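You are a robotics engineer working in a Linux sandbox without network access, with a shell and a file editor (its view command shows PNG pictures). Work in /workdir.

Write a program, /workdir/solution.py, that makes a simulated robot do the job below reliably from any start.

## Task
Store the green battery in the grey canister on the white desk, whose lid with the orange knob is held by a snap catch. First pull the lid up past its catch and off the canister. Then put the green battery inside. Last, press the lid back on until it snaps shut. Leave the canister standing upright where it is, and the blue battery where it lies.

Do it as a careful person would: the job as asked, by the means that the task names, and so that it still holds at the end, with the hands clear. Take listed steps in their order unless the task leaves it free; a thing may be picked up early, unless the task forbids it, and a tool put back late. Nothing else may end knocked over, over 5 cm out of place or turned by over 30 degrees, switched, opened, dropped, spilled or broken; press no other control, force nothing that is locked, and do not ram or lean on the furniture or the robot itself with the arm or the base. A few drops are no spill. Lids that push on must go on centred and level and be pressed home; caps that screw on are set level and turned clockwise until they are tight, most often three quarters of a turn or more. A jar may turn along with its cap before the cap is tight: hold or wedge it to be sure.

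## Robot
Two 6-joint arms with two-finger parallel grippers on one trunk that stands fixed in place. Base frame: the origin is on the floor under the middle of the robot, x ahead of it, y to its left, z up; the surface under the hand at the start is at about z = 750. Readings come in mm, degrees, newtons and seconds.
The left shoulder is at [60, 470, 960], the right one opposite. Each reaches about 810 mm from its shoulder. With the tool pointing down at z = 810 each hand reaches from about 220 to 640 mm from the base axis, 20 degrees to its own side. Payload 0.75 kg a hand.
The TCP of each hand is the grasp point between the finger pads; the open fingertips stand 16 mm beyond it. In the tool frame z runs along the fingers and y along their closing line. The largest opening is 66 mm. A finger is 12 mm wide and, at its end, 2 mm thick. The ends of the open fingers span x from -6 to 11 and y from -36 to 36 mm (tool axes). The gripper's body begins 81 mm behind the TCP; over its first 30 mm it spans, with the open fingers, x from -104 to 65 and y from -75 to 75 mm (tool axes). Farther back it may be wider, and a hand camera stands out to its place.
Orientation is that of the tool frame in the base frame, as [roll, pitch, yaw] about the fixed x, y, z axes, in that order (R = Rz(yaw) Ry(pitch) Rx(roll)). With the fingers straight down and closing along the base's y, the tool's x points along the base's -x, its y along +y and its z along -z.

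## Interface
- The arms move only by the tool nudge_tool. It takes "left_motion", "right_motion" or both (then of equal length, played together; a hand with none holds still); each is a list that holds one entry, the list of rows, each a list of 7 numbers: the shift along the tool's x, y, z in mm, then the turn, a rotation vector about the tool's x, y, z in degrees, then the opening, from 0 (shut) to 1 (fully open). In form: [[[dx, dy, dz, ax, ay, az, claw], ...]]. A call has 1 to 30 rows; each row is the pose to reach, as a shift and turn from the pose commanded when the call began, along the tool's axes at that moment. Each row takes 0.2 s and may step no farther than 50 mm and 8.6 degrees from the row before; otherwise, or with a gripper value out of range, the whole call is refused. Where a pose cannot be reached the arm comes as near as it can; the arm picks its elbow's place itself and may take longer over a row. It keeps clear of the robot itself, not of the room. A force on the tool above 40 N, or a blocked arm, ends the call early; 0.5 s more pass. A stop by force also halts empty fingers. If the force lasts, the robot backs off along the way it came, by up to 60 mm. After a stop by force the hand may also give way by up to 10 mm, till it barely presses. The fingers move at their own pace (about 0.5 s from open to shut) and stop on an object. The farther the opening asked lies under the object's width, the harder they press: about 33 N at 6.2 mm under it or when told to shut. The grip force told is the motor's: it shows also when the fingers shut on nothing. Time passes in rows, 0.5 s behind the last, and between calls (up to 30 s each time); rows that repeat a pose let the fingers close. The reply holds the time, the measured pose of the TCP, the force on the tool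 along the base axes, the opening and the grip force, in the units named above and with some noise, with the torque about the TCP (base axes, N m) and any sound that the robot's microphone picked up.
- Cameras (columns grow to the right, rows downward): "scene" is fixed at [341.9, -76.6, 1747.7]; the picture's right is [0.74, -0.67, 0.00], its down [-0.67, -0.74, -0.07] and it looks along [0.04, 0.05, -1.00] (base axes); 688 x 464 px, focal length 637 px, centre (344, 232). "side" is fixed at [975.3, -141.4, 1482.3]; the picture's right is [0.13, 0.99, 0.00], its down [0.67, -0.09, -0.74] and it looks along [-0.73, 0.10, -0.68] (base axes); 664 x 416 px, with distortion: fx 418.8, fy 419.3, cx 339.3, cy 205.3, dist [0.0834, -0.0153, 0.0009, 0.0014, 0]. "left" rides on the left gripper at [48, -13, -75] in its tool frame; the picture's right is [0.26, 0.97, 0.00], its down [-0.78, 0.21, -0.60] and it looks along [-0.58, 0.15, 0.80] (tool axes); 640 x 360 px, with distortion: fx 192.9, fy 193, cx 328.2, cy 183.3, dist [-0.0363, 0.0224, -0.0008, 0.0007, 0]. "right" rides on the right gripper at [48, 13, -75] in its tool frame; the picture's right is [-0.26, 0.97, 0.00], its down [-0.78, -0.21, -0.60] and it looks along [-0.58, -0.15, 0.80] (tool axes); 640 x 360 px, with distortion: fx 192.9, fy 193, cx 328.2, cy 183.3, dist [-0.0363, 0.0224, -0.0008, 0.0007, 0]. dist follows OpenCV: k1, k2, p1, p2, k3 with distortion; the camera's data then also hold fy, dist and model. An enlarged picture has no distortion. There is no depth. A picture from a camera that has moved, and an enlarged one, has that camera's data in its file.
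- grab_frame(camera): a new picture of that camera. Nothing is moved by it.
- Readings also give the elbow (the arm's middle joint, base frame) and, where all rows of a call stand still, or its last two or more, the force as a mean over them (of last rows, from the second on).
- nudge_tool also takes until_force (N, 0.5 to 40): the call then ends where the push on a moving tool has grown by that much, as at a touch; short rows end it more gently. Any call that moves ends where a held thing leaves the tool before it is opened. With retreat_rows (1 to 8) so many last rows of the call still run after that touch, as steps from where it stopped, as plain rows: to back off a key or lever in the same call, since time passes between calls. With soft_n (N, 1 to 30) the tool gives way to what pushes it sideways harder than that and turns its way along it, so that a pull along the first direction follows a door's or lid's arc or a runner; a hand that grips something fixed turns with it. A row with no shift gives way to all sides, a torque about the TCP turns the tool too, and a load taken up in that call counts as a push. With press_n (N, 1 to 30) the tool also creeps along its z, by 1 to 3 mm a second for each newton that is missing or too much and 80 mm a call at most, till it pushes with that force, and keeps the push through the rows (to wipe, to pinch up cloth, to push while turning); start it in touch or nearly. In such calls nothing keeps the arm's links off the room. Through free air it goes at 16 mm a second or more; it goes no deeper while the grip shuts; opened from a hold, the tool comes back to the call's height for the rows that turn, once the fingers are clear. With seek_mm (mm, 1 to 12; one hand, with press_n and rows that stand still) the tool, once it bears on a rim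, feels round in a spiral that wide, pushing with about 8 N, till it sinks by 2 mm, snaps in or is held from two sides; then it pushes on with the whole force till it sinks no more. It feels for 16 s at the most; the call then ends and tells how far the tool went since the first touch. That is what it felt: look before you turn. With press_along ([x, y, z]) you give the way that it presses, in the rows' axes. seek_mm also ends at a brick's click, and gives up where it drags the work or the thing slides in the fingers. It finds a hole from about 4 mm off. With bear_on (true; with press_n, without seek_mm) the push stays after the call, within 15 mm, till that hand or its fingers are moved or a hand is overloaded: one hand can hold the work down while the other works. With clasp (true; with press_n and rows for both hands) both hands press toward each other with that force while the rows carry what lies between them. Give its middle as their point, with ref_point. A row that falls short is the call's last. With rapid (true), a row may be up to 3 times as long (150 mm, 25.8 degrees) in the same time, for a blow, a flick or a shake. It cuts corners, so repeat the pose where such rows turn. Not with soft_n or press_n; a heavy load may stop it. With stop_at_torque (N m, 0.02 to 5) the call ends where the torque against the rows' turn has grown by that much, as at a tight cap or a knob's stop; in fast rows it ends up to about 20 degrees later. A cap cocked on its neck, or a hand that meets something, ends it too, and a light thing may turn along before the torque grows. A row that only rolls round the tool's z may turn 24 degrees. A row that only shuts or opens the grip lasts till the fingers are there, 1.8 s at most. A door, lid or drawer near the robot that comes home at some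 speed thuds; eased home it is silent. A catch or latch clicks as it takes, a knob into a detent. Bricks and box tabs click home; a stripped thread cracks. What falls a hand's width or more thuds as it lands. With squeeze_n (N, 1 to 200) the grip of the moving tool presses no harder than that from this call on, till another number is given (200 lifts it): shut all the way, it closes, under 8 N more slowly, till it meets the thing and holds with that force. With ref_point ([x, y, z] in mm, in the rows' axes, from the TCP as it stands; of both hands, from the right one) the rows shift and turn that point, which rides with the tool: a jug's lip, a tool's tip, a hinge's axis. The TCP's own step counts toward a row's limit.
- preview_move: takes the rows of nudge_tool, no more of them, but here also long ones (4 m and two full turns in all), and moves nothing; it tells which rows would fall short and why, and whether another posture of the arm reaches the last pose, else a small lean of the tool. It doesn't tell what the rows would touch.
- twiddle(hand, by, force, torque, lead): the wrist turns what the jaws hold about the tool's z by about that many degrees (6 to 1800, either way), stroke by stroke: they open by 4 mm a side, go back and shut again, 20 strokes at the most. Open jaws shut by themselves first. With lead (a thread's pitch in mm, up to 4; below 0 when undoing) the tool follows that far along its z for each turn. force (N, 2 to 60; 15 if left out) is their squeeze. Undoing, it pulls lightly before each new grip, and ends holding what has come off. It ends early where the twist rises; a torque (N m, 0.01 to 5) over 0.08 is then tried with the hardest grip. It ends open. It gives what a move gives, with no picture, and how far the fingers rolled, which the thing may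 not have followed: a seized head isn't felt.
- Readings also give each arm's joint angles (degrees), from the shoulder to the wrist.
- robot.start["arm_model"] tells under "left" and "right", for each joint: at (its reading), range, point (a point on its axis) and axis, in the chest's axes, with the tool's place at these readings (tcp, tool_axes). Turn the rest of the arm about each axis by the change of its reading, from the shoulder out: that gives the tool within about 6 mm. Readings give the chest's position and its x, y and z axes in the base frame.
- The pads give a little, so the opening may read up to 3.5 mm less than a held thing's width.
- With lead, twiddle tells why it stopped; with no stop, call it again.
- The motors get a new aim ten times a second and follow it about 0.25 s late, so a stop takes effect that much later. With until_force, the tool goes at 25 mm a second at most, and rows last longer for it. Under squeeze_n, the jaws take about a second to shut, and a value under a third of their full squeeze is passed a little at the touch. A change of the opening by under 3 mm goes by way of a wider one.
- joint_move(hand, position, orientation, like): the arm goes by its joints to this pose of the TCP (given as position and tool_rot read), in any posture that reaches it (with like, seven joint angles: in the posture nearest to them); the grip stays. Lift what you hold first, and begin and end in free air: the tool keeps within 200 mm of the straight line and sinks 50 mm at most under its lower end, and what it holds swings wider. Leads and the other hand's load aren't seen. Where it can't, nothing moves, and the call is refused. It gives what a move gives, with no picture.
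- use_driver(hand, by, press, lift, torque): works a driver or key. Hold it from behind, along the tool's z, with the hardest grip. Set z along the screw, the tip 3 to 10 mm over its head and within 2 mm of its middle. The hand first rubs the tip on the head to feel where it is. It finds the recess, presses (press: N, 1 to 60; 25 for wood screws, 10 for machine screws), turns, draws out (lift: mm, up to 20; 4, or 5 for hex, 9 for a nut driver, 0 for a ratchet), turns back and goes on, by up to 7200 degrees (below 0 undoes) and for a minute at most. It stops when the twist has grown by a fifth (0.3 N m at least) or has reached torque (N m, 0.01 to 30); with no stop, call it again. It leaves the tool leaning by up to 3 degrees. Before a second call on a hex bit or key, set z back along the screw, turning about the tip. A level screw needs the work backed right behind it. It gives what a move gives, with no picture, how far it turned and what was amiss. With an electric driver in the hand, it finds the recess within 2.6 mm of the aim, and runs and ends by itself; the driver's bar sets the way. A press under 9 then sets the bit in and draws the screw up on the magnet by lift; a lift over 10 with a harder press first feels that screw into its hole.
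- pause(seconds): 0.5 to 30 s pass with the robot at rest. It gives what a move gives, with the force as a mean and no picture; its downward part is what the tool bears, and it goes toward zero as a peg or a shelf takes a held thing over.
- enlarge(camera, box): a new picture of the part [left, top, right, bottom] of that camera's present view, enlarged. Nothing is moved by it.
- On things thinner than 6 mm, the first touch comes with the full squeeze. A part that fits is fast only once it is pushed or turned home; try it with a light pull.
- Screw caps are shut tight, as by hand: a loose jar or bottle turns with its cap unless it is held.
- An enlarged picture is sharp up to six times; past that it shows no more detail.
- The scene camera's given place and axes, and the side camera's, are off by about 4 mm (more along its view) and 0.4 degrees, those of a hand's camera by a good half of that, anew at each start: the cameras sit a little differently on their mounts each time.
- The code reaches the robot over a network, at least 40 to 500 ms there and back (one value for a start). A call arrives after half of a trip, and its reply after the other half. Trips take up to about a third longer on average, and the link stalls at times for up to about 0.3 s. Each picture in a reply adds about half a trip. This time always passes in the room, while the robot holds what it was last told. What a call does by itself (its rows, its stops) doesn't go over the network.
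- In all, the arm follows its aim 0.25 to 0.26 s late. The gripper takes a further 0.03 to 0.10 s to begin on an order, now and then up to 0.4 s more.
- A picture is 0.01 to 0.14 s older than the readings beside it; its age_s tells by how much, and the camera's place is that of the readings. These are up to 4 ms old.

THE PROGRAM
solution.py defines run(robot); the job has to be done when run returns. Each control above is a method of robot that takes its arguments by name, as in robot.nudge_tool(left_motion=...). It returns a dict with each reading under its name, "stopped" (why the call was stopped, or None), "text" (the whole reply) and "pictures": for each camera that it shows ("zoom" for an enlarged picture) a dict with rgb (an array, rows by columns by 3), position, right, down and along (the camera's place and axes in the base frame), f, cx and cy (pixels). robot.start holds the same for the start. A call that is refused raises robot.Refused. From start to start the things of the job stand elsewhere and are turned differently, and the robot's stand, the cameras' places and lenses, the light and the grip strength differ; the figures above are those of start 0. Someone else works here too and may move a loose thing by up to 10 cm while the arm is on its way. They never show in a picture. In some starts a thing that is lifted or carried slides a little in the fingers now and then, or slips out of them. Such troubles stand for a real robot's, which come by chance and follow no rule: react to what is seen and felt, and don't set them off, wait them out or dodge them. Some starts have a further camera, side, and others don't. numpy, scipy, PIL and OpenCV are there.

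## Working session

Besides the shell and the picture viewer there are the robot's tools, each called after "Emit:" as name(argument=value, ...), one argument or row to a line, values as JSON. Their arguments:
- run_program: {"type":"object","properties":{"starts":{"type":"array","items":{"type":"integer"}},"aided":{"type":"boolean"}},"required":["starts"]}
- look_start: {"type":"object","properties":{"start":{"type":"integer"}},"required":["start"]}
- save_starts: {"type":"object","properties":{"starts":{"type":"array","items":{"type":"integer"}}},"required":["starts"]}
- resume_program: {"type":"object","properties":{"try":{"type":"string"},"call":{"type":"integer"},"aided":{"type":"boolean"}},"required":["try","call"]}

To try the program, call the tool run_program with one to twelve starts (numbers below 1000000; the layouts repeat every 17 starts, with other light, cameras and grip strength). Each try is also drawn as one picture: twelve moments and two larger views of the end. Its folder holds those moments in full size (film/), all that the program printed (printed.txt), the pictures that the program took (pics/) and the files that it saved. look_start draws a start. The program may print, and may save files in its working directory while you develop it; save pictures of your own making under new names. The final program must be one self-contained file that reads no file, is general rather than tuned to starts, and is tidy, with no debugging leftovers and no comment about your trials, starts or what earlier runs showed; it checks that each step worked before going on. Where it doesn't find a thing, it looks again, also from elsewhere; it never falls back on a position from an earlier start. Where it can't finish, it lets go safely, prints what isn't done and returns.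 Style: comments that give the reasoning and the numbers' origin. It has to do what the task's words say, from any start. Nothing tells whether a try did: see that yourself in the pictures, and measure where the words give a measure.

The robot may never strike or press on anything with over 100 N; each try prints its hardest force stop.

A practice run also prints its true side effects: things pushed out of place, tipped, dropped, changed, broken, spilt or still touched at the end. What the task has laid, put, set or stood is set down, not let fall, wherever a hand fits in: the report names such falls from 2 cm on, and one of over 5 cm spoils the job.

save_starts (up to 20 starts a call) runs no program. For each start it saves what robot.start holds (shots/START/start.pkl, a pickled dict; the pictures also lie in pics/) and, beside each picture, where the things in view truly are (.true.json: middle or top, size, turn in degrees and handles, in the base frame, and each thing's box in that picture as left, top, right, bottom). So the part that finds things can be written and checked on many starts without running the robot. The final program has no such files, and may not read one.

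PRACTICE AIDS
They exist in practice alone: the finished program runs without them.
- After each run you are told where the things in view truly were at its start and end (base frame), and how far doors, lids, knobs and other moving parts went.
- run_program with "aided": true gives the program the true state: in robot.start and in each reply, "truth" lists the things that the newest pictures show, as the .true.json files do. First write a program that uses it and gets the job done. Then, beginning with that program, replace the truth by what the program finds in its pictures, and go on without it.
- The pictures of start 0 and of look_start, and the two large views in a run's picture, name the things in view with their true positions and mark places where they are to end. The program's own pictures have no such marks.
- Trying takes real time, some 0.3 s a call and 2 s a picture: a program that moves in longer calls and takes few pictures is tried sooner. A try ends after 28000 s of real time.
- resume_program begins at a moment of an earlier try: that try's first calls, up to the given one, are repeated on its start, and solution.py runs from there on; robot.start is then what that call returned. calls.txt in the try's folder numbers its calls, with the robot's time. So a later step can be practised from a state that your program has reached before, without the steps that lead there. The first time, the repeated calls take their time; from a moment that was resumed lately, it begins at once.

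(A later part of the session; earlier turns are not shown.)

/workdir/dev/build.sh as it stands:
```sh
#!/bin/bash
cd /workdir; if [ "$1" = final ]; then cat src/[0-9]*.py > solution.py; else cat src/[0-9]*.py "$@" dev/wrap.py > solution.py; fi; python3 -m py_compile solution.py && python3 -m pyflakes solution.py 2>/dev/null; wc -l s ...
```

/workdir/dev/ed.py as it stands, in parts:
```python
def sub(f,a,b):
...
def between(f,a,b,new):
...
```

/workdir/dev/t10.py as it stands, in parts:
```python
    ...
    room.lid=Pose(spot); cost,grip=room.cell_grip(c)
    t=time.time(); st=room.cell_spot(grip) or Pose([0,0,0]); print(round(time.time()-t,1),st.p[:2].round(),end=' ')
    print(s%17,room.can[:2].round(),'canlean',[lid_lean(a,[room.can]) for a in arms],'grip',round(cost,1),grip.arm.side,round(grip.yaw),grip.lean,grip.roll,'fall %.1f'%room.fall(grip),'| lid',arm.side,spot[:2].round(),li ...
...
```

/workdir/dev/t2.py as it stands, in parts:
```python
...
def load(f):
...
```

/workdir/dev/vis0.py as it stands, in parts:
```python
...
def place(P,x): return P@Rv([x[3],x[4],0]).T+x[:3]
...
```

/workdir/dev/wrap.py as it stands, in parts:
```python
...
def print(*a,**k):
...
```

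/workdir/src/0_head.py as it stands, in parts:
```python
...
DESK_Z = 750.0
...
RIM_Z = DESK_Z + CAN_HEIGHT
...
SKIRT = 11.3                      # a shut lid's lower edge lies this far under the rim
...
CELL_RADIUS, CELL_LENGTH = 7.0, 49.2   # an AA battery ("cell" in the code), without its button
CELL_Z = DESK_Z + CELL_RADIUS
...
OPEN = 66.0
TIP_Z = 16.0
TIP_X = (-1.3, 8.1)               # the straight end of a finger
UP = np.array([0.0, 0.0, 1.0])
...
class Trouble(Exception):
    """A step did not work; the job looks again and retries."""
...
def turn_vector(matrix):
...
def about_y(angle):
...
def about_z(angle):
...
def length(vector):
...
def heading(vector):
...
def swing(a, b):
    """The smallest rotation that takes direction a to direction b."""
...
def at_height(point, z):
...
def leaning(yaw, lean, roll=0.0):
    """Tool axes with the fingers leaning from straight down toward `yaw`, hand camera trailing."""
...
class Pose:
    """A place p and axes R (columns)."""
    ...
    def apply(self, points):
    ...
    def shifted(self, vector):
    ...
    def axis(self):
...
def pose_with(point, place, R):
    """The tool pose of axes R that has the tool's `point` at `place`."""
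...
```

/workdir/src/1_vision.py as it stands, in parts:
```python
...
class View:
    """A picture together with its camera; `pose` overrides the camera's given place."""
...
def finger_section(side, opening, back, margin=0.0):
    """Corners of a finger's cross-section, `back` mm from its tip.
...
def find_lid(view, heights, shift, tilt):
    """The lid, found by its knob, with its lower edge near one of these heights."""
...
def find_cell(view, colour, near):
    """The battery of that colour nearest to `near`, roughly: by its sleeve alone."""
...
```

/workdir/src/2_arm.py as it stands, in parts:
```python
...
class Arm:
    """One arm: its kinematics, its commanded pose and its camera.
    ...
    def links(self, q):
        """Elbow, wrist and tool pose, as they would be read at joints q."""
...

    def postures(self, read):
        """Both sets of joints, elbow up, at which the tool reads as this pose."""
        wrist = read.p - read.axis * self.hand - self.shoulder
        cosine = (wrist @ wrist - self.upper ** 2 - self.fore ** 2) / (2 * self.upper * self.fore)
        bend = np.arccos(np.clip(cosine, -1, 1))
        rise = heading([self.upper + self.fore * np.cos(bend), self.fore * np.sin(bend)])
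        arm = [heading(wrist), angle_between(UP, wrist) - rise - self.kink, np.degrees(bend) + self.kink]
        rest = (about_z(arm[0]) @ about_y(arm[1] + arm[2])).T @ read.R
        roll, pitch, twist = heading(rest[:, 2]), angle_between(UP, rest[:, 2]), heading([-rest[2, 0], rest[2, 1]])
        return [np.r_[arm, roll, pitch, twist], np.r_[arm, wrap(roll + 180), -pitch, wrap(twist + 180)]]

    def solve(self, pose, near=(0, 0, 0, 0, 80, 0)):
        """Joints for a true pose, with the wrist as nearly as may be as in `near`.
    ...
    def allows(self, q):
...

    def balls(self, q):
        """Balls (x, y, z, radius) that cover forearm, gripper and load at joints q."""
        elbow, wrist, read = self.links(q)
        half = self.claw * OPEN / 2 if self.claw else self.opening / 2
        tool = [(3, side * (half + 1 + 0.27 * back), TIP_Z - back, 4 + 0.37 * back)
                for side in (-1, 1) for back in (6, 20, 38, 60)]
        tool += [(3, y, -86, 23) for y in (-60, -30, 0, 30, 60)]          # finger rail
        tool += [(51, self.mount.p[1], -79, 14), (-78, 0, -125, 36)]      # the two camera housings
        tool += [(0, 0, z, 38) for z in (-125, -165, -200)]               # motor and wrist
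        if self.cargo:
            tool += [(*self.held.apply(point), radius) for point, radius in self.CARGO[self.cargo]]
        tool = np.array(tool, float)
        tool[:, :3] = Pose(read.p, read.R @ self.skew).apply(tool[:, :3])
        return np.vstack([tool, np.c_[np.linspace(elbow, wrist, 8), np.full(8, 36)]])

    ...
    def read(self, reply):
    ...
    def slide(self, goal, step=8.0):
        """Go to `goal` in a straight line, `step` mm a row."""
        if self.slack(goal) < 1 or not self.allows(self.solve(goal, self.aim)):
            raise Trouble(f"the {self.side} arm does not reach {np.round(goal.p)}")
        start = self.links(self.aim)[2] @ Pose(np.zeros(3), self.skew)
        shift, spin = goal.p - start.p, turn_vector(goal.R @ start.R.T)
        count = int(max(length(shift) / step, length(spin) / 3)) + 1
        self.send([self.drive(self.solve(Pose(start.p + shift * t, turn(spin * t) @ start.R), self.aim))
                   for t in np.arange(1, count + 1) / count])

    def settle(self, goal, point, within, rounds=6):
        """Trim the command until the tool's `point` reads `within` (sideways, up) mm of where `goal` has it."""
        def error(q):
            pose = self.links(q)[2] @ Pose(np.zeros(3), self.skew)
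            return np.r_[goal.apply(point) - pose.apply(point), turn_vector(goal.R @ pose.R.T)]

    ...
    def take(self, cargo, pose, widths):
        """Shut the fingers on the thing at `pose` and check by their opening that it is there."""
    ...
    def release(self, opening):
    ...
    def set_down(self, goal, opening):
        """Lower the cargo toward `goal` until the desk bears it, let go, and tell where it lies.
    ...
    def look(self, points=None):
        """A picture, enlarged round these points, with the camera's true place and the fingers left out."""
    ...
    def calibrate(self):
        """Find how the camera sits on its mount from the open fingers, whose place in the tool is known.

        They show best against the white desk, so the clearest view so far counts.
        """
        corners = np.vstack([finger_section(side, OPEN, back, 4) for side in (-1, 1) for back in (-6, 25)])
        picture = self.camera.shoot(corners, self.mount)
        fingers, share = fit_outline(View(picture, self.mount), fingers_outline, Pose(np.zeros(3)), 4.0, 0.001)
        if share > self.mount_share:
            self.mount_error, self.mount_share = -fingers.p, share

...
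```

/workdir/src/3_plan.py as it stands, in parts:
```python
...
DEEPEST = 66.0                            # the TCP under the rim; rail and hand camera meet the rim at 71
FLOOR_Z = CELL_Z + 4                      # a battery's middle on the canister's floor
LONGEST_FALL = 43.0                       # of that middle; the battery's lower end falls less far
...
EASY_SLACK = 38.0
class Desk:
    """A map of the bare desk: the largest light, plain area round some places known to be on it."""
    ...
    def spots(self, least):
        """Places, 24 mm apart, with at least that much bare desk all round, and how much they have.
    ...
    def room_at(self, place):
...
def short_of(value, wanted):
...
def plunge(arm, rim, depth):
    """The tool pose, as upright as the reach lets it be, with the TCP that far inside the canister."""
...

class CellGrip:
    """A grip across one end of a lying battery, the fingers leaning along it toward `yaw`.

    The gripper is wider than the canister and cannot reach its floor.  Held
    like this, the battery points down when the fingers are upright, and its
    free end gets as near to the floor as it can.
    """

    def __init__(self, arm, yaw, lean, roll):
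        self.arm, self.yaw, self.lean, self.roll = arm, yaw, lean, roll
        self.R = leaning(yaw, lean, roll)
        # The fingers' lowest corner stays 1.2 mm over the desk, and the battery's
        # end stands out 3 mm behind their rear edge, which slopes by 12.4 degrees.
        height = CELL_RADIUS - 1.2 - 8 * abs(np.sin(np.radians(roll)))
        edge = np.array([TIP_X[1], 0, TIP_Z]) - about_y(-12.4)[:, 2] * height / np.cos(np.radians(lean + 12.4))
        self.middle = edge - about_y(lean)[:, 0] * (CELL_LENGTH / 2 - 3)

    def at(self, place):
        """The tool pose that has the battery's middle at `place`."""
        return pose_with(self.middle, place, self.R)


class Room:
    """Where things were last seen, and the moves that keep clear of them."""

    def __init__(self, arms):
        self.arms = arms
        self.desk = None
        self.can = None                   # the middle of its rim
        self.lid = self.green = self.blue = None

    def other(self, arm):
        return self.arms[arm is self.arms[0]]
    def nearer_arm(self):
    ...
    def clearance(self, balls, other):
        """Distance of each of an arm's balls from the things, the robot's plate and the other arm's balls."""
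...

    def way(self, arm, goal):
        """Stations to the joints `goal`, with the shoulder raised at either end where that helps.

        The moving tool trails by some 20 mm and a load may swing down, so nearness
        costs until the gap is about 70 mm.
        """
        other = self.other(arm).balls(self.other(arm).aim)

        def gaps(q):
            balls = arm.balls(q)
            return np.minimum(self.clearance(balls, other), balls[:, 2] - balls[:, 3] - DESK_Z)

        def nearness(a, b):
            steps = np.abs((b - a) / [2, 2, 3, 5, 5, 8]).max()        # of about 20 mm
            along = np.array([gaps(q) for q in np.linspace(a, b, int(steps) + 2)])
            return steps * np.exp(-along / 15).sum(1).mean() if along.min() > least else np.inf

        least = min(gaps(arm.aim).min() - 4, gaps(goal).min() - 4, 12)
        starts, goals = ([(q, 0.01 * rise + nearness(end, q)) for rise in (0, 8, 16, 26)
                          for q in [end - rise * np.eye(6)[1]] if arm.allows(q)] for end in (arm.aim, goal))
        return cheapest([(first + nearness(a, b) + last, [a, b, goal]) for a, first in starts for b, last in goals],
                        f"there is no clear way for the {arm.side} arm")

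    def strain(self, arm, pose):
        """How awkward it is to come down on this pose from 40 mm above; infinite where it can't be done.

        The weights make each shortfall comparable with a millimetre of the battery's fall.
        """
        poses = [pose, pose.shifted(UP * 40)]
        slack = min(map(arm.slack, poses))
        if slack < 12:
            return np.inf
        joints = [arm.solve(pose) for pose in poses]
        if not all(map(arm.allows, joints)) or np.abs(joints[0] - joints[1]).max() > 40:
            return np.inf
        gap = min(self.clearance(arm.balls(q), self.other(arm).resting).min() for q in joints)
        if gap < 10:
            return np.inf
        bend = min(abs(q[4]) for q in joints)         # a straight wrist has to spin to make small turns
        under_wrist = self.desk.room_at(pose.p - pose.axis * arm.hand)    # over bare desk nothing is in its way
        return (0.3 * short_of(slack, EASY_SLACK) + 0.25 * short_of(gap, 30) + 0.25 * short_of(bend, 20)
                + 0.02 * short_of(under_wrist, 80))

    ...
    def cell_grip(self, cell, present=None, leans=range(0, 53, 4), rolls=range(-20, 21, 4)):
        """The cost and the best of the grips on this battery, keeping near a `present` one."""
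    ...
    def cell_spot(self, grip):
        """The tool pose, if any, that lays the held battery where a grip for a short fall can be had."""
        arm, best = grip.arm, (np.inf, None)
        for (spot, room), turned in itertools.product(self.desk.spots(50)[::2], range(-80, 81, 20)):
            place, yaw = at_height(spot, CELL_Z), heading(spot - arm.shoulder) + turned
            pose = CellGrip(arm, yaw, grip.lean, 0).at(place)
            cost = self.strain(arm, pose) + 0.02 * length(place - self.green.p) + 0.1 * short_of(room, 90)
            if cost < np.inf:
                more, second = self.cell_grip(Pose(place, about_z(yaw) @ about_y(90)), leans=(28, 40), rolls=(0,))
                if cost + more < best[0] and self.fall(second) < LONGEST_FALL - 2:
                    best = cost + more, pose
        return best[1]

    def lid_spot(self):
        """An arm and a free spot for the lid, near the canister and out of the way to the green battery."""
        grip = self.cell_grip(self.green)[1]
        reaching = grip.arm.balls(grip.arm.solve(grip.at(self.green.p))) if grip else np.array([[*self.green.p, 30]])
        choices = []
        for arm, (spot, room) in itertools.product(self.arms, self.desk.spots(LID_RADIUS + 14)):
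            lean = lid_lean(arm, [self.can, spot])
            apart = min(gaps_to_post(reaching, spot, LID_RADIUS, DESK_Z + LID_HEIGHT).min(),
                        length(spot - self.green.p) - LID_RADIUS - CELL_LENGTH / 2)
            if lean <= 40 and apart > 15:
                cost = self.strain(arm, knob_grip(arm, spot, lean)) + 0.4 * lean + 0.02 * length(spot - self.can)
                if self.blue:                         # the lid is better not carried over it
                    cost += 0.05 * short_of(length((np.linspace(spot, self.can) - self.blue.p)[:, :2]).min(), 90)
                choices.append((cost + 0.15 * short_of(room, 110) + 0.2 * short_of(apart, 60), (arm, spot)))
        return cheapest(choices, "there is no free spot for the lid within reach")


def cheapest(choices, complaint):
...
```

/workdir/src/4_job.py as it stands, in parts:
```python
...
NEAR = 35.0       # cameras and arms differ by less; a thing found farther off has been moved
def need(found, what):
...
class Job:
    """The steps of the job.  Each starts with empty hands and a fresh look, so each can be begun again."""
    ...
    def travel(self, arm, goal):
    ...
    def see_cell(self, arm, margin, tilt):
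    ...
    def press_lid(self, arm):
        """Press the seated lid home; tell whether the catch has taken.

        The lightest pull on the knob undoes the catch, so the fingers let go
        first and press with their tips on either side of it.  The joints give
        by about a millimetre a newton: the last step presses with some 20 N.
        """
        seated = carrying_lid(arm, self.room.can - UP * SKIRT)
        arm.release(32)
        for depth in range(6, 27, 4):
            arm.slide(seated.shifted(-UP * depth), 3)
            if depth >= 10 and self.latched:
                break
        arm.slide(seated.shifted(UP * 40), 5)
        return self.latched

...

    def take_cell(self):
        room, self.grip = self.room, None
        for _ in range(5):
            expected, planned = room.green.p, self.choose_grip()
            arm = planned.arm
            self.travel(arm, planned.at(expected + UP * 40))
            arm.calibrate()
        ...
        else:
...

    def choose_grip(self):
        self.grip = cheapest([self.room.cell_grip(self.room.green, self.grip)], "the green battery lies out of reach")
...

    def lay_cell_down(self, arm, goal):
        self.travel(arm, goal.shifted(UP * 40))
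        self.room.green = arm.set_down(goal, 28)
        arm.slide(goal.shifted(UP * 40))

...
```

```bash
cd /workdir && cat dev/refit.py dev/ed.py && cat > dev/rooms.py <<'EOF'
exec(open('dev/refit.py').read())
import time
class R: pass
def room_of(layout):
    s=17+layout%17
    r=R(); r.start=pickle.load(open(glob.glob(f'runs/01[56]_start{s}/parked.pkl')[0],'rb'))
    arms=[Arm(r,'left',[]),Arm(r,'right',[])]; room=Room(arms)
    v=View(r.start['pictures']['scene']); lid=find_lid(v,[RIM_Z-SKIRT],4,4); c=find_cell(v,'green',lid.p)
    room.lid=Pose(at_height(lid.p,RIM_Z-SKIRT)); room.can=room.lid.p+UP*SKIRT; room.green=c; room.blue=find_cell(v,'blue',room.can)
    near=room.nearer_arm(); near.camera.shoot=lambda *a:r.start['pictures'][near.side]; h=near.look()
    room.desk=Desk(v,h,[room.can,c.p])
    for a in arms: a.aim=a.rest.copy()
    arm,spot=room.lid_spot(); room.lid=Pose(spot)
    return room
EOF
cat > dev/t11.py <<'EOF'
exec(open('dev/rooms.py').read())
rng=np.random.default_rng(1)
from collections import Counter
res={}
for L in range(0,17,2):
    room=room_of(L); h0=heading(room.green.p-room.can)
    if L==0: a=room.arms[0]; print(a.upper,a.fore,a.hand,a.shoulder)
    for d in (63,75,90,110,140):
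        for k in range(2):
            while True:
                h=h0+rng.uniform(-60,60); yaw=rng.uniform(0,180)
                p=at_height(room.can+about_z(h)[:,0]*d,CELL_Z); ax=about_z(yaw)[:,0]
                if min(length((p+ax*t-room.can)[:2]) for t in np.linspace(-24,24,9))>59: break
            room.green=Pose(p,swing(UP,ax)); t=time.time()
            cost,g=room.cell_grip(room.green); t1=time.time()-t
            if not g: out='nogrip'
            else:
                try: room.way(g.arm,g.arm.solve(g.at(p+UP*40))); out='ok'
                except Trouble: out='noway'
            res.setdefault(d,Counter())[out]+=1
print(res,t1,time.time()-t-t1)
EOF
time python3 dev/t11.py
```

```text
"""helpers to replay logged fits"""
import pickle,glob,numpy as np
exec(''.join(open(f).read() for f in sorted(glob.glob('/workdir/src/[0-9]*.py'))))
np.set_printoptions(suppress=True,precision=1,linewidth=170)
import sys; sys.path.insert(0,'/workdir/dev')
from mont import mont
def view_of(f):
    rgb=cv2.imdecode(f['png'],1)[...,::-1]
    v=View(dict(rgb=rgb,f=f['focal'][0],fy=f['focal'][1],cx=f['centre'][0],cy=f['centre'][1],dist=f['dist']),Pose(*f['cam']))
    v.hidden=cv2.imdecode(f['hid'],0); return v
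def draw(view,outline,pose):
    im=np.ascontiguousarray(view.rgb[...,::-1]).astype(np.uint8)
    px=view.project(pose.apply(np.concatenate(outline(view,pose))))
    for p,ok in zip(px,view.shows(px)): cv2.circle(im,tuple(np.round((np.clip(p,-99,9999)-.5)*8).astype(int).tolist()),8,(0,0,255) if ok else(255,0,0),-1,cv2.LINE_AA,3)
    return im
def fits(pattern,name):
    for d in sorted(glob.glob('/workdir/runs/'+pattern)):
        try: L=pickle.load(open(d+'/log.pkl','rb'))
        except Exception: continue
        if isinstance(L,dict):
            for f in L.get('fits',[]):
                if f['name'].startswith(name): yield d,f
def sub(f,a,b):
    f='/workdir/'+f; s=open(f).read(); assert s.count(a)==1,(f,a,s.count(a)); open(f,'w').write(s.replace(a,b))
def between(f,a,b,new):
    f='/workdir/'+f; s=open(f).read(); assert s.count(a)==1,(a,s.count(a)); i=s.index(a); j=s.index(b,i+1) if b else len(s); open(f,'w').write(s[:i]+new+s[j:])
305.89418104959105 299.93927718790013 199.8130376126643 [ 60. 470. 960.]
{63: Counter({'nogrip': 18}), 75: Counter({'nogrip': 18}), 90: Counter({'ok': 11, 'nogrip': 7}), 110: Counter({'ok': 14, 'nogrip': 4}), 140: Counter({'ok': 17, 'nogrip': 1})} 0.24721074104309082 0.20201587677001953
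real	0m53.674s
user	0m54.128s
sys	0m1.100s
```

```bash
cd /workdir && cp -r src src_v1 && cat > dev/p1.py <<'EOF'
exec(open('/workdir/dev/ed.py').read())
sub('src/2_arm.py','''    def balls(self, q):
        """Balls (x, y, z, radius) that cover forearm, gripper and load at joints q."""
        elbow, wrist, read = self.links(q)
        half = self.claw * OPEN / 2 if self.claw else self.opening / 2
''','''    def balls(self, q, opening=None):
        """Balls (x, y, z, radius) that cover forearm, gripper and load at joints q."""
        elbow, wrist, read = self.links(q)
        half = (opening or self.claw * OPEN or self.opening) / 2
''')
between('src/3_plan.py','class CellGrip:','    def at(self, place):','''class CellGrip:
    """A grip on a lying battery, with the fingers leaning toward `yaw`, which is `slant` off its axis.

    The gripper is wider than the canister and cannot reach its floor.  So the
    straight grip is across one end: when the fingers are upright, the battery
    points down and its free end gets as near to the floor as it can.  The
    slanting ones, across the middle or (at 90 degrees) end to end, only serve
    to fetch it from an awkward place.
    """

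    def __init__(self, arm, yaw, lean, roll, slant):
        self.arm, self.yaw, self.lean, self.roll, self.slant = arm, yaw, lean, roll, slant
        self.R = leaning(yaw, lean, roll)
        self.opening = np.interp(abs(slant), (0, 30, 90), (28, 36, 62))       # 6 or 7 mm to spare on either side
        # The fingers' lowest corner stays 1.2 mm over the desk, and the battery's
        # end stands out 3 mm behind their rear edge, which slopes by 12.4 degrees.
        height = CELL_RADIUS - 1.2 - 8 * abs(np.sin(np.radians(roll)))
        edge = np.array([TIP_X[1], 0, TIP_Z]) - about_y(-12.4)[:, 2] * height / np.cos(np.radians(lean + 12.4))
        self.middle = edge - about_y(lean)[:, 0] * (6 if slant else CELL_LENGTH / 2 - 3)

''')
sub('src/3_plan.py','def strain(self, arm, pose):','def strain(self, arm, pose, opening=OPEN):')
sub('src/3_plan.py','self.clearance(arm.balls(q), self.other(arm).resting)','self.clearance(arm.balls(q, opening), self.other(arm).resting)')
EOF
python3 dev/p1.py && cat > dev/t12.py <<'EOF'
exec(open('dev/rooms.py').read())
_CG=CellGrip
def CellGrip(arm,yaw,lean,roll,slant=0): return _CG(arm,yaw,lean,roll,slant)
rng=np.random.default_rng(1)
from collections import Counter
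res={}
for L in range(0,17,1):
    room=room_of(L); h0=heading(room.green.p-room.can)
    for d in (63,75,90,110,140):
        for k in range(2):
            while True:
                h=h0+rng.uniform(-60,60); yaw=rng.uniform(0,180)
                p=at_height(room.can+about_z(h)[:,0]*d,CELL_Z); ax=about_z(yaw)[:,0]
                if min(length((p+ax*t-room.can)[:2]) for t in np.linspace(-24,24,9))>59 and length((p-room.lid.p)[:2])>80: break
            fam={}
            for slant in (0,-30,30,90,-60,60):
                ok=[]
                for arm,sign,lean,roll in itertools.product(room.arms,(0,180),range(0,65,8),(-24,-12,0,12,24) if abs(slant)<45 else (0,)):
                    g=CellGrip(arm,yaw+sign+slant,lean,roll,slant)
                    if room.strain(arm,g.at(p),g.opening)<np.inf: ok.append(lean)
                fam[abs(slant)]=min(ok+[fam.get(abs(slant),99)])
            c=res.setdefault(d,Counter()); c['n']+=1
            for mx in (48,56,64):
              for name,ss in (('0',[0]),('30',[0,30]),('90',[0,90]),('30,90',[0,30,90]),('all',[0,30,60,90])):
                c[mx,name]+=any(fam[s]<=mx for s in ss)
for d,c in res.items(): print(d,c['n'],[[c[mx,n] for n in ('0','30','90','30,90','all')] for mx in (48,56,64)])
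EOF
time python3 dev/t12.py
```

```text
63 34 [[0, 0, 0, 0, 0], [0, 0, 0, 0, 0], [0, 0, 0, 0, 0]]
75 34 [[16, 16, 21, 21, 22], [16, 16, 21, 21, 22], [16, 16, 21, 21, 22]]
90 34 [[23, 30, 26, 30, 30], [23, 30, 26, 30, 30], [23, 30, 26, 30, 30]]
110 34 [[30, 33, 32, 33, 33], [30, 34, 32, 34, 34], [30, 34, 32, 34, 34]]
140 34 [[33, 33, 33, 33, 33], [33, 33, 33, 33, 33], [33, 33, 33, 33, 33]]
real	1m16.972s
user	1m18.219s
sys	0m0.976s
```

```bash
cd /workdir && sed -i 's/        if gap < 10:/        if gap < 3:/' src/3_plan.py && sed -i 's/for d in (63,75,90,110,140)/for d in (61,68,75,90,140)/; s/if abs(slant)<45 else (0,)/if abs(slant)<45 else (0,)/' dev/t12.py && time python3 dev/t12.py
```

```text
61 34 [[0, 0, 20, 20, 20], [0, 0, 20, 20, 20], [0, 0, 20, 20, 20]]
68 34 [[16, 16, 23, 23, 26], [16, 16, 23, 23, 26], [16, 16, 23, 23, 26]]
75 34 [[27, 31, 31, 32, 32], [27, 31, 31, 32, 32], [27, 31, 31, 32, 32]]
90 34 [[29, 33, 31, 33, 33], [29, 34, 31, 34, 34], [29, 34, 31, 34, 34]]
140 34 [[34, 34, 34, 34, 34], [34, 34, 34, 34, 34], [34, 34, 34, 34, 34]]
real	1m18.614s
user	1m20.126s
sys	0m1.163s
```

```bash
cd /workdir && cat > dev/p2.py <<'EOF'
exec(open('/workdir/dev/ed.py').read())
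between('src/3_plan.py','    def way(self, arm, goal):','    def lid_spot(self):','''    def way(self, arm, goal):
        """Stations to the joints `goal`, with the hand raised at either end where that helps.

        The moving tool trails by some 20 mm and a load may swing down, so nearness
        costs until the gap is about 70 mm.
        """
        other = self.other(arm).balls(self.other(arm).aim)

        def gaps(q):
            balls = arm.balls(q)
            return np.minimum(self.clearance(balls, other), balls[:, 2] - balls[:, 3] - DESK_Z)

        def nearness(a, b):
            steps = np.abs((b - a) / [2, 2, 3, 5, 5, 8]).max()        # of about 20 mm
            along = np.array([gaps(q) for q in np.linspace(a, b, int(steps) + 2)])
            return steps * np.exp(-along / 15).sum(1).mean() if along.min() > least else np.inf

        def raised(end):
            """By the shoulder alone, which any reach allows, or straight up, which keeps off what is beside."""
            lifts = [arm.pose_at(end).shifted(UP * height) for height in (70, 140)]
            stations = [end - rise * np.eye(6)[1] for rise in (0, 8, 16, 26)]
            stations += [arm.solve(pose, end) for pose in lifts if arm.slack(pose) > 12]
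            return [(q, 0.01 * np.abs(q - end).max() + nearness(end, q)) for q in stations if arm.allows(q)]

        least = min(gaps(arm.aim).min() - 4, gaps(goal).min() - 4, 12)
        pairs = itertools.product(raised(arm.aim), raised(goal))
        return cheapest([(first + nearness(a, b) + last, [a, b, goal]) for (a, first), (b, last) in pairs],
                        f"there is no clear way for the {arm.side} arm")

    def gap(self, arm, pose, opening):
        return self.clearance(arm.balls(arm.solve(pose), opening), self.other(arm).resting).min()

    def strain(self, arm, pose, opening=OPEN):
        """How awkward it is to come down on this pose from 40 mm above; infinite where it can't be done.

        The weights make each shortfall comparable with a millimetre of the battery's fall.
        """
        poses = [pose, pose.shifted(UP * 40)]
        slack = min(map(arm.slack, poses))
        if slack < 12:
            return np.inf
        joints = [arm.solve(pose) for pose in poses]
        if not all(map(arm.allows, joints)) or np.abs(joints[0] - joints[1]).max() > 40:
            return np.inf
        gap = min(self.gap(arm, pose, opening) for pose in poses)
        if gap < 3:
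            return np.inf
        bend = min(abs(q[4]) for q in joints)         # a straight wrist has to spin to make small turns
        under_wrist = self.desk.room_at(pose.p - pose.axis * arm.hand)    # over bare desk nothing is in its way
        return (0.3 * short_of(slack, EASY_SLACK) + 0.25 * short_of(gap, 30) + 2 * short_of(gap, 12)
                + 0.25 * short_of(bend, 20) + 0.02 * short_of(under_wrist, 80))

    def fall(self, grip):
        """How far the battery's middle would drop in the canister."""
        if grip.slant:
            return np.inf
        return plunge(grip.arm, self.can, DEEPEST).apply(grip.middle)[2] - self.can[2] + RIM_Z - FLOOR_Z

    def cell_grip(self, cell, present=None, kinds=CellGrip.KINDS):
        """The cost and the best of the grips on this battery, keeping near a `present` one."""
        twice = LONGEST_FALL + 8                      # the cost of laying it down and taking it again
        best = np.inf, None
        for (lean, roll, slant), arm, sign in itertools.product(kinds, self.arms, (-1, 1)):
            if slant and best[0] < twice:
                break
            grip = CellGrip(arm, heading(sign * cell.axis) + slant, lean, roll, slant)
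            cost = self.strain(arm, grip.at(cell.p), grip.opening) + 0.4 * abs(roll)
            cost += 6 if slant else 0.2 * short_of(44, lean)
            if present:
                cost += 5 * (arm is not present.arm) + 0.1 * min(length(turn_vector(grip.R @ present.R.T)), 50)
            if cost < best[0]:
                fall = self.fall(grip)
                cost += fall if fall < LONGEST_FALL else twice
                best = min(best, (cost, grip), key=lambda choice: choice[0])
        return best

    def cell_spot(self, grip):
        """The tool pose, if any, that lays the held battery where a grip for a shorter fall can be had."""
        arm, best = grip.arm, (self.fall(grip), None)
        for (spot, room), turned in itertools.product(self.desk.spots(50)[::2], range(-80, 81, 20)):
            place, yaw = at_height(spot, CELL_Z), heading(spot - arm.shoulder) + turned
            pose = CellGrip(arm, yaw, grip.lean, 0, grip.slant).at(place)
            cost = self.strain(arm, pose) + 0.02 * length(place - self.green.p) + 0.1 * short_of(room, 90)
            if cost < best[0]:
                laid = Pose(place, about_z(yaw - grip.slant) @ about_y(90))
                cost += self.cell_grip(laid, kinds=[(28, 0, 0), (40, 0, 0)])[0]
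                best = min(best, (cost, pose), key=lambda choice: choice[0])
        return best[1]

''')
sub('src/3_plan.py','''    def __init__(self, arm, yaw, lean, roll, slant):''','''    KINDS = [*itertools.product(range(0, 53, 4), range(-20, 21, 4), [0]),       # lean, roll, slant
             *itertools.product(range(0, 57, 8), range(-20, 21, 10), [-30, 30]),
             *itertools.product(range(0, 57, 4), [0], [90])]

    def __init__(self, arm, yaw, lean, roll, slant):''')
sub('src/2_arm.py','''    def postures(self, read):''','''    def pose_at(self, q):
        return self.links(q)[2] @ Pose(np.zeros(3), self.skew)

    def postures(self, read):''')
sub('src/2_arm.py','start = self.links(self.aim)[2] @ Pose(np.zeros(3), self.skew)','start = self.pose_at(self.aim)')
sub('src/2_arm.py','pose = self.links(q)[2] @ Pose(np.zeros(3), self.skew)','pose = self.pose_at(q)')
EOF
python3 dev/p2.py && cat > dev/t11.py <<'EOF'
exec(open('dev/rooms.py').read())
rng=np.random.default_rng(1)
from collections import Counter
res={}; T=[]
for L in range(0,17,1):
    room=room_of(L); h0=heading(room.green.p-room.can)
    for d in (61,70,80,95,120):
        for k in range(1):
            while True:
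                h=h0+rng.uniform(-60,60); yaw=rng.uniform(0,180)
                p=at_height(room.can+about_z(h)[:,0]*d,CELL_Z); ax=about_z(yaw)[:,0]
                if min(length((p+ax*t-room.can)[:2]) for t in np.linspace(-24,24,9))>59 and length((p-room.lid.p)[:2])>80: break
            room.green=Pose(p,swing(UP,ax)); t=time.time()
            cost,g=room.cell_grip(room.green); t1=time.time()-t
            if not g: out='nogrip'
            else:
                above=g.at(p+UP*40)
                g.arm.claw=1.0 if room.gap(g.arm,above,OPEN)>15 else g.opening/OPEN
                try: room.way(g.arm,g.arm.solve(above)); out='ok%d'%abs(g.slant)
                except Trouble: out='noway'; print(L,d,g.arm.side,g.lean,g.roll,g.slant,g.arm.solve(above),room.gap(g.arm,above,g.opening),g.arm.slack(above))
            T.append((t1,time.time()-t-t1))
            res.setdefault(d,Counter())[out]+=1
print(res,np.mean(T,0),np.max(T,0))
EOF
time python3 dev/t11.py
```

```text
11 61 right 44 0 90 [  42.6   32.5  107.2   73.2   37.4 -117. ] 8.010188412554228 200.18740985408385
11 70 right 44 0 90 [  38.4   39.    93.8   58.3   52.5 -116. ] 15.767379630062038 150.54145104782174
{61: Counter({'nogrip': 8, 'ok90': 8, 'noway': 1}), 70: Counter({'ok0': 8, 'nogrip': 6, 'ok90': 2, 'noway': 1}), 80: Counter({'ok0': 15, 'ok90': 2}), 95: Counter({'ok0': 15, 'ok30': 2}), 120: Counter({'ok0': 15, 'nogrip': 1, 'ok30': 1})} [0.7 0.3] [1.7 0.5]
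real	1m35.305s
user	1m36.503s
sys	0m1.700s
```

```bash
cd /workdir && cat > dev/t13.py <<'EOF'
exec(open('dev/rooms.py').read())
room=room_of(11); arm=room.arms[1]; arm.claw=62/66
for goal in (np.array([42.6,32.5,107.2,73.2,37.4,-117.]),np.array([38.4,39.,93.8,58.3,52.5,-116.])):
    other=room.other(arm).balls(room.other(arm).aim)
    def gaps(q):
        b=arm.balls(q); return np.minimum(room.clearance(b,other),b[:,2]-b[:,3]-DESK_Z)
    print(gaps(goal).min(),gaps(goal).argmin())
    for h in (35,70,140,200):
        q=arm.solve(arm.pose_at(goal).shifted(UP*h),goal); print(h,q,arm.allows(q),np.array([gaps(x).min() for x in np.linspace(goal,q,8)]),np.array([gaps(x).min() for x in np.linspace(q,arm.rest,20)]).min())
EOF
python3 dev/t13.py
```

```text
7.687234869909914 0
35 [  42.6   27.7  107.    67.2   39.1 -109.3] True [7.7 7.6 7.5 7.4 7.4 7.5 7.6 7.7] -14.661338421631044
70 [  42.6   23.3  106.    61.4   41.5 -101.8] True [7.7 7.1 6.8 6.6 6.6 6.8 7.1 7.7] -5.06756004329428
140 [ 42.6  16.  101.7  51.7  47.8 -88.1] True [ 7.7  5.5  3.5  2.6  2.7 12.7 30.9 49.8] 49.82450218781805
200 [ 42.6  11.7  95.7  45.4  54.7 -78.2] True [  7.7   2.   -2.3  -1.8  26.3  54.2  81.7 108.9] 108.91459578102052
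15.93854170094879 4
35 [  38.4   34.7   93.6   55.5   55.  -111.3] True [15.9 15.8 15.7 15.7 15.7 15.7 15.8 15.9] -7.382160253461223
70 [  38.4   30.8   92.6   52.9   57.8 -106.6] True [15.9 15.4 15.  14.8 14.8 15.  15.4 15.9] 3.532037013458221
140 [ 38.4  24.5  88.3  48.4  64.5 -97.2] True [15.9 13.6 12.  11.3 11.4 17.4 33.6 52. ] 52.015239623185074
200 [ 38.4  20.9  82.   45.4  71.3 -89.4] True [ 15.9  11.    8.    6.6  26.4  53.9  81.9 109.8] 109.77104327689655
```

```bash
cd /workdir && cat > dev/p3.py <<'EOF'
exec(open('/workdir/dev/ed.py').read())
sub('src/3_plan.py','''            """By the shoulder alone, which any reach allows, or straight up, which keeps off what is beside."""
            lifts = [arm.pose_at(end).shifted(UP * height) for height in (70, 140)]
            stations = [end - rise * np.eye(6)[1] for rise in (0, 8, 16, 26)]
            stations += [arm.solve(pose, end) for pose in lifts if arm.slack(pose) > 12]
''','''            """By the shoulder alone, which any reach allows; or the canister's height up, or up and back."""
            pose = arm.pose_at(end)
            lifts = [pose.shifted(UP * 140), pose.shifted((UP - pose.axis) * 80)]
            stations = [end - rise * np.eye(6)[1] for rise in (0, 8, 16, 26)]
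            stations += [arm.solve(lift, end) for lift in lifts if arm.slack(lift) > 12]
''')
sub('src/3_plan.py','''        arm, best = grip.arm, (self.fall(grip), None)''','''        arm, best = grip.arm, (np.inf, None)''')
sub('src/3_plan.py','''                cost += self.cell_grip(laid, kinds=[(28, 0, 0), (40, 0, 0)])[0]
                best = min(best, (cost, pose), key=lambda choice: choice[0])
''','''                more, second = self.cell_grip(laid, kinds=[(28, 0, 0), (40, 0, 0)])
                if cost + more < best[0] and self.fall(second) < self.fall(grip) - 5:
                    best = cost + more, pose
''')
sub('src/3_plan.py','''            if present:
                cost += 5 * (arm is not present.arm) + 0.1 * min(length(turn_vector(grip.R @ present.R.T)), 50)
            if cost < best[0]:
                fall = self.fall(grip)
                cost += fall if fall < LONGEST_FALL else twice
''','''            if cost < best[0]:
                fall = self.fall(grip)
                cost += fall if fall < LONGEST_FALL else twice
                cost += 0.15 * grip.unlike(present or grip) + sum(short_of(grip.unlike(old), 25) for old in self.missed)
''')
sub('src/3_plan.py','''        return pose_with(self.middle, place, self.R)
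''','''        return pose_with(self.middle, place, self.R)

    def unlike(self, other):
        """The angle between two grips, up to 60, which also stands for the other arm."""
        return min(length(turn_vector(self.R @ other.R.T)), 60) if self.arm is other.arm else 60
''')
sub('src/3_plan.py','''        self.lid = self.green = self.blue = None
''','''        self.lid = self.green = self.blue = None
        self.missed = []                  # grips that did not get the battery; a retry goes another way
''')
between('src/4_job.py','    def take_cell(self):','    def choose_grip(self):','''    def reach_cell(self):
        """Get over the battery, planning anew with each look until the plan holds."""
        room, self.grip = self.room, None
        for _ in range(5):
            expected, planned = room.green.p, self.choose_grip()
            arm, above = planned.arm, planned.at(expected + UP * 40)
            arm.claw = 1.0 if room.gap(arm, above, OPEN) > 20 else planned.opening / OPEN
            self.travel(arm, above)
            arm.calibrate()
            room.green = need(find_cell(arm.look(), "green", expected), "the green battery")
            room.green = self.see_cell(arm, 20, 6.0)
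            if self.choose_grip().unlike(planned) < 25 and length(room.green.p - expected) < NEAR:
                return self.grip
        raise Trouble("the green battery does not stay in one place")

    def take_cell(self):
        room = self.room
        try:
            grip = self.reach_cell()
            arm = grip.arm
            arm.claw = grip.opening / OPEN
            arm.slide(grip.at(room.green.p + UP * 18), 6)
            arm.settle(grip.at(room.green.p + UP * 18), grip.middle, (2, 3), 2)
            room.green = self.see_cell(arm, 8, 2.0)
            arm.slide(grip.at(room.green.p), 5)
            arm.settle(grip.at(room.green.p), grip.middle, (1.5, 0.8), 3)
            arm.take("battery", room.green, (10.5, grip.opening - 9))
        except Trouble:
            room.missed += [self.grip] if self.grip else []
            raise
        arm.slide(grip.at(room.green.p + UP * 40), 6)
        return arm

''')
sub('src/4_job.py','arm.set_down(goal, 28)','arm.set_down(goal, self.grip.opening)')
sub('src/2_arm.py','''        corners = np.vstack([finger_section(side, OPEN, back, 4)''','''        if self.claw < 1:
            return
        corners = np.vstack([finger_section(side, OPEN, back, 4)''')
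sub('src/2_arm.py','from the open fingers, whose place in the tool is known.','from the fingers, when they are wide open.')
sub('src/4_job.py','''            if depth >= 10 and self.latched:''','''            if depth >= 14 and self.latched:''')
EOF
python3 dev/p3.py && sed -i 's/st=room.cell_spot(grip) or/grip.slant=0; st=room.cell_spot(CellGrip(grip.arm,grip.yaw,grip.lean,0,90)) or/' dev/t10.py && (python3 dev/t11.py & python3 dev/t10.py | cut -c1-140; wait)
```

```text
1.1 [ 570. -170.] 0 [432. -59.] canlean [34, 10] grip 57.2 right 7 12 20 fall 40.8 | lid right [ 425. -266.] 10 120 q can [48. 36. 62. -0. 7
1.5 [560. -89.] 1 [294. -88.] canlean [24, 0] grip 39.7 right 100 44 -16 fall 33.3 | lid right [ 443. -233.] 0 112 q can [58. 21. 86.  0. 73
2.4 [ 625. -157.] 2 [297. -10.] canlean [4, 0] grip 37.7 right 13 40 0 fall 37.4 | lid right [ 411. -182.] 0 111 q can [63. 36. 62.  0. 82. 
2.9 [428. 309.] 3 [236.  61.] canlean [0, 10] grip 38.3 left -105 44 0 fall 37.2 | lid left [428. 139.] 0 110 q can [-67.  21.  87.   0.  72
1.0 [532. 173.] 4 [385. -59.] canlean [28, 2] grip 56.9 left 16 28 -12 fall 53.8 | lid right [ 509. -213.] 2 115 q can [52. 35. 63.  0. 80. 
1.9 [465.  37.] 5 [ 327. -132.] canlean [38, 0] grip 38.3 right -16 40 0 fall 37.4 | lid right [ 515. -274.] 0 119 q can [52. 18. 91.  0. 71
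0.1 [ 412. -125.] 6 [466.  58.] canlean [16, 40] grip 40.1 left -47 44 -8 fall 35.3 | lid left [317. -31.] 16 78 q can [-45.  37.  62.  -0. 
1.8 [ 618. -179.] 7 [352. -75.] canlean [26, 0] grip 43.5 right 31 24 0 fall 40.3 | lid right [ 499. -274.] 0 116 q can [54. 30. 72.  0. 78.
2.0 [ 594. -141.] 8 [297. -90.] canlean [24, 0] grip 41.7 right 11 24 0 fall 40.3 | lid right [ 451. -237.] 0 122 q can [58. 21. 86.  0. 73.
0.7 [572. -16.] 9 [320. -17.] canlean [8, 0] grip 40.7 left -113 44 16 fall 33.3 | lid right [ 429. -186.] 0 117 q can [60. 37. 60.  0. 83. 
2.1 [526. -57.] 10 [255. -75.] canlean [16, 0] grip 37.9 right 50 40 0 fall 37.4 | lid right [ 385. -225.] 0 118 q can [64. 20. 88.  0. 72. 
1.6 [ 563. -176.] 11 [327.   4.] canlean [4, 6] grip 38.5 right 56 44 8 fall 35.3 | lid right [ 419. -317.] 6 131 q can [61. 37. 60.  0. 77.
0.8 [544. 143.] 12 [334.   2.] canlean [6, 6] grip 42.3 left 2 28 -8 fall 37.9 | lid right [ 497. -169.] 6 128 q can [60. 37. 60. -0. 77.  0
1.2 [ 597. -155.] 13 [325. -93.] canlean [28, 0] grip 38.5 right 111 44 -8 fall 35.3 | lid right [ 480. -299.] 0 118 q can [55. 24. 82.  0. 
1.6 [ 577. -154.] 14 [314. -33.] canlean [12, 0] grip 37.2 right 66 44 0 fall 37.2 | lid right [ 384. -223.] 0 118 q can [60. 33. 67.  0. 80
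1.9 [ 546. -154.] 15 [ 328. -105.] canlean [32, 0] grip 51.2 right 66 16 20 fall 39.4 | lid right [ 473. -250.] 0 116 q can [54. 22. 85.  0.
2.2 [ 682. -309.] 16 [ 363. -117.] canlean [38, 0] grip 38.0 right -8 44 0 fall 37.2 | lid right [ 517. -310.] 0 126 q can [49. 24. 81.  0. 
{61: Counter({'ok90': 9, 'nogrip': 8}), 70: Counter({'ok0': 8, 'nogrip': 6, 'ok90': 3}), 80: Counter({'ok0': 15, 'ok90': 2}), 95: Counter({'ok0': 15, 'ok30': 2}), 120: Counter({'ok0': 15, 'nogrip': 1, 'ok30': 1})} [0.7 0.2] [1.3 0.5]
```

```bash
cd /workdir && cat > dev/x_drop.py <<'EOF'


_lower=Job.lower_cell_in
_drops=[2]
def _lower2(s,arm):
    if _drops[0]:
        _drops[0]-=1
        rng=np.random.default_rng(int(abs(s.room.can[0])*1000)+_drops[0])
        way=about_z(heading(s.room.desk.places[1]-s.room.can)+rng.uniform(-30,30))[:,0]
        s.travel(arm,plunge(arm,s.room.can+way*rng.uniform(72,100),-50))
        arm.release(30); s.robot.pause(seconds=1.5)
        raise Trouble('test drop')
    _lower(s,arm)
Job.lower_cell_in=_lower2
Job.put_lid_on=lambda s:None
EOF
dev/build.sh dev/x_drop.py
```

```text
1492 solution.py
```

Emit:
run_program(
  starts=[1,2,9,10,11,14],
  aided=true,
)

```text
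start 1: the program ran to its end; ended at 139 s after 116 calls; force stops 1, the hardest at 40 N; side effects: none; picture: runs/021_start1/film.png
truly, at the start (base frame, mm): canister middle [294.0, -88.0, 817.0], turned 63.0 degrees; aa battery middle [521.0, 36.0, 757.0], turned -81.0 degrees; lid middle [294.0, -88.0, 893.0], turned 63.0 degrees; aa battery middle [231.0, -192.0, 757.0], turned -45.0 degrees
truly, at the end (base frame, mm): canister middle [292.0, -91.0, 817.0], turned 63.0 degrees; aa battery middle [646.0, 27.0, 757.0], turned -90.0 degrees; aa battery middle [231.0, -192.0, 757.0], turned -45.0 degrees; lid middle [374.0, -292.0, 772.0], turned 33.0 degrees
#22 'pop'}; #59 Trouble: the right arm's move ended early: stopped in row 1 (right hand): the force on the tool passed its limit at 40 N (the readings are from after the stop); the commanded pose is now the measured 
#83 Trouble: the right arm's move ended early: the battery slipped out of the fingers.
#91 Trouble: the green battery lies out of reach.
#96 Trouble: the green battery lies out of reach.
#101 Trouble: the green battery lies out of reach.
#106 Trouble: the green battery lies out of reach.
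#111 Trouble: the green battery lies out of reach.
#116 Trouble: the green battery lies out of reach.
#116 Not done: the green battery is not in the canister; the lid is not snapped back on.

start 2: the program ran to its end; ended at 216 s after 121 calls; force stops 0; side effects: none; picture: runs/021_start2/film.png
truly, at the start (base frame, mm): canister middle [296.0, -7.0, 817.0], turned -35.0 degrees; aa battery middle [587.0, -41.0, 757.0], turned 15.0 degrees; lid middle [296.0, -7.0, 893.0], turned -35.0 degrees; aa battery middle [246.0, -207.0, 757.0], turned -45.0 degrees
truly, at the end (base frame, mm): canister middle [296.0, -7.0, 817.0], turned -35.0 degrees; aa battery middle [292.0, 3.0, 761.0], turned -67.0 degrees; aa battery middle [246.0, -207.0, 757.0], turned -45.0 degrees; lid middle [412.0, -179.0, 772.0], turned -59.0 degrees
#21 'pop'}; #63 'thud'}; #64 Trouble: test drop.
#86 'thud'}; #87 Trouble: test drop.
#121 Done: the green battery is in the canister and the lid has snapped shut.

start 9: the program ran to its end; ended at 231 s after 115 calls; force stops 0; side effects: none; picture: runs/021_start9/film.png
truly, at the start (base frame, mm): canister middle [315.0, -18.0, 817.0], turned -149.0 degrees; aa battery middle [557.0, 107.0, 757.0], turned -113.0 degrees; lid middle [315.0, -18.0, 893.0], turned -149.0 degrees; aa battery middle [202.0, -163.0, 757.0], turned -45.0 degrees
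truly, at the end (base frame, mm): canister middle [314.0, -19.0, 817.0], turned -149.0 degrees; aa battery middle [321.0, -26.0, 761.0], turned -67.0 degrees; aa battery middle [202.0, -163.0, 757.0], turned -45.0 degrees
#20 'pop'}; #59 'thud'}; #60 Trouble: test drop.
#79 'thud'}; #80 Trouble: test drop.
#115 Done: the green battery is in the canister and the lid has snapped shut.

start 10: the program crashed; ended at 186 s after 127 calls; force stops 0; side effects: battery on the floor; battery was dropped, not set down; picture: runs/021_start10/film.png
truly, at the start (base frame, mm): canister middle [261.0, -76.0, 817.0], turned -109.0 degrees; aa battery middle [494.0, 74.0, 757.0], turned 52.0 degrees; lid middle [261.0, -76.0, 893.0], turned -109.0 degrees; aa battery middle [211.0, -171.0, 757.0], turned -45.0 degrees
truly, at the end (base frame, mm): canister middle [260.0, -77.0, 817.0], turned -109.0 degrees; aa battery middle [149.0, 279.0, 7.0], turned -61.0 degrees; aa battery middle [211.0, -171.0, 757.0], turned -45.0 degrees
#20 'pop'}; #60 Trouble: the right arm's move ended early: the battery slipped out of the fingers.
#82 'thud'}; #83 'thud'}; #83 Trouble: test drop.
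#106 Trouble: the hand camera does not show the green battery.
Traceback (most recent call last):
  File "solution.py", line 1491, in run
    try: _run(_Spy(robot))
         ~~~~^^^^^^^^^^^^^
  File "solution.py", line 1394, in run
    if not attempt(step, 8):
           ~~~~~~~^^^^^^^^^
  File "solution.py", line 1386, in attempt
    step()
    ~~~~^^
  File "solution.py", line 1471, in w
    r=fn(s,*a,**k)
  File "solution.py", line 1340, in store_cell
    arm = self.take_cell()
  File "solution.py", line 1280, in take_cell
    grip = self.reach_cell()
  File "solution.py", line 1266, in reach_cell
    expected, planned = room.green.p, self.choose_grip()
                                      ~~~~~~~~~~~~~~~~^^
  File "solution.py", line 1472, in w
    if show: print('#%d t%.0f << %s'%(_LOG['n'],_LOG['t'],name),*show(s,r))
                                                                 ~~~~^^^^^
  File "solution.py", line 1476, in <lambda>
    _trace(Job,'choose_grip',lambda s,g:(g.arm.side,round(g.yaw),g.lean,g.roll,'fall',round(s.room.fall(g)),s.room.green.p,g.arm.solve(g.at(s.room.green.p)).round()))
                                                                                      ~~~~~^^^^^^^^^^^^^^^^
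OverflowError: cannot convert float infinity to integer

start 11: the program ran to its end; ended at 241 s after 124 calls; force stops 0; side effects: none; picture: runs/021_start11/film.png
truly, at the start (base frame, mm): canister middle [333.0, 5.0, 817.0], turned -14.0 degrees; aa battery middle [496.0, -79.0, 757.0], turned -124.0 degrees; lid middle [333.0, 5.0, 893.0], turned -14.0 degrees; aa battery middle [293.0, -209.0, 757.0], turned -45.0 degrees
truly, at the end (base frame, mm): canister middle [333.0, 6.0, 817.0], turned -14.0 degrees; aa battery middle [338.0, 12.0, 761.0], turned -110.0 degrees; aa battery middle [293.0, -209.0, 757.0], turned -45.0 degrees
#24 'pop'}; #62 'thud'}; #63 Trouble: test drop.
#88 'thud'}; #89 Trouble: test drop.
#124 Done: the green battery is in the canister and the lid has snapped shut.

start 14: the program ran to its end; ended at 197 s after 120 calls; force stops 0; side effects: none; picture: runs/021_start14/film.png
truly, at the start (base frame, mm): canister middle [313.0, -38.0, 817.0], turned 88.0 degrees; aa battery middle [525.0, -17.0, 757.0], turned 67.0 degrees; lid middle [313.0, -38.0, 893.0], turned 88.0 degrees; aa battery middle [233.0, -264.0, 757.0], turned -45.0 degrees
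truly, at the end (base frame, mm): canister middle [311.0, -40.0, 817.0], turned 88.0 degrees; aa battery middle [311.0, -46.0, 761.0], turned -122.0 degrees; aa battery middle [233.0, -264.0, 757.0], turned -45.0 degrees; lid middle [405.0, -250.0, 772.0], turned 58.0 degrees
truly, parts that move: ctrl key slides from 0 (shut) to 2 (open) mm: -0 at the start, -0 to -0 on the way, -0 at the end; shift key slides from 0 (shut) to 2 (open) mm: -0 at the start, -0 to -0 on the way, -0 at the end; caps key slides from 0 (shut) to 2 (open) mm: -0 at the start, -0 to -0 on the way, -0 at the end; tab key slides from 0 (shut) to 2 (open) mm: -0 at the start, -0 to -0 on the way, -0 at the end; esc key slides from 0 (shut) to 2 (open) mm: -0 at the start, -0 to -0 on the way, -0 at the end; alt key slides from 0 (shut) to 2 (open) mm: -0 at the start, -0 to -0 on the way, -0 at the end; letter a key slides from 0 (shut) to 2 (open) mm: -0 at the start, -0 to -0 on the way, -0 at the end; one key slides from 0 (shut) to 2 (open) mm: -0 at the start, -0 to -0 on the way, -0 at the end
#21 'pop'}; #60 'thud'}; #61 Trouble: test drop.
#81 'thud'}; #82 Trouble: test drop.
#120 Done: the green battery is in the canister and the lid has snapped shut.
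```

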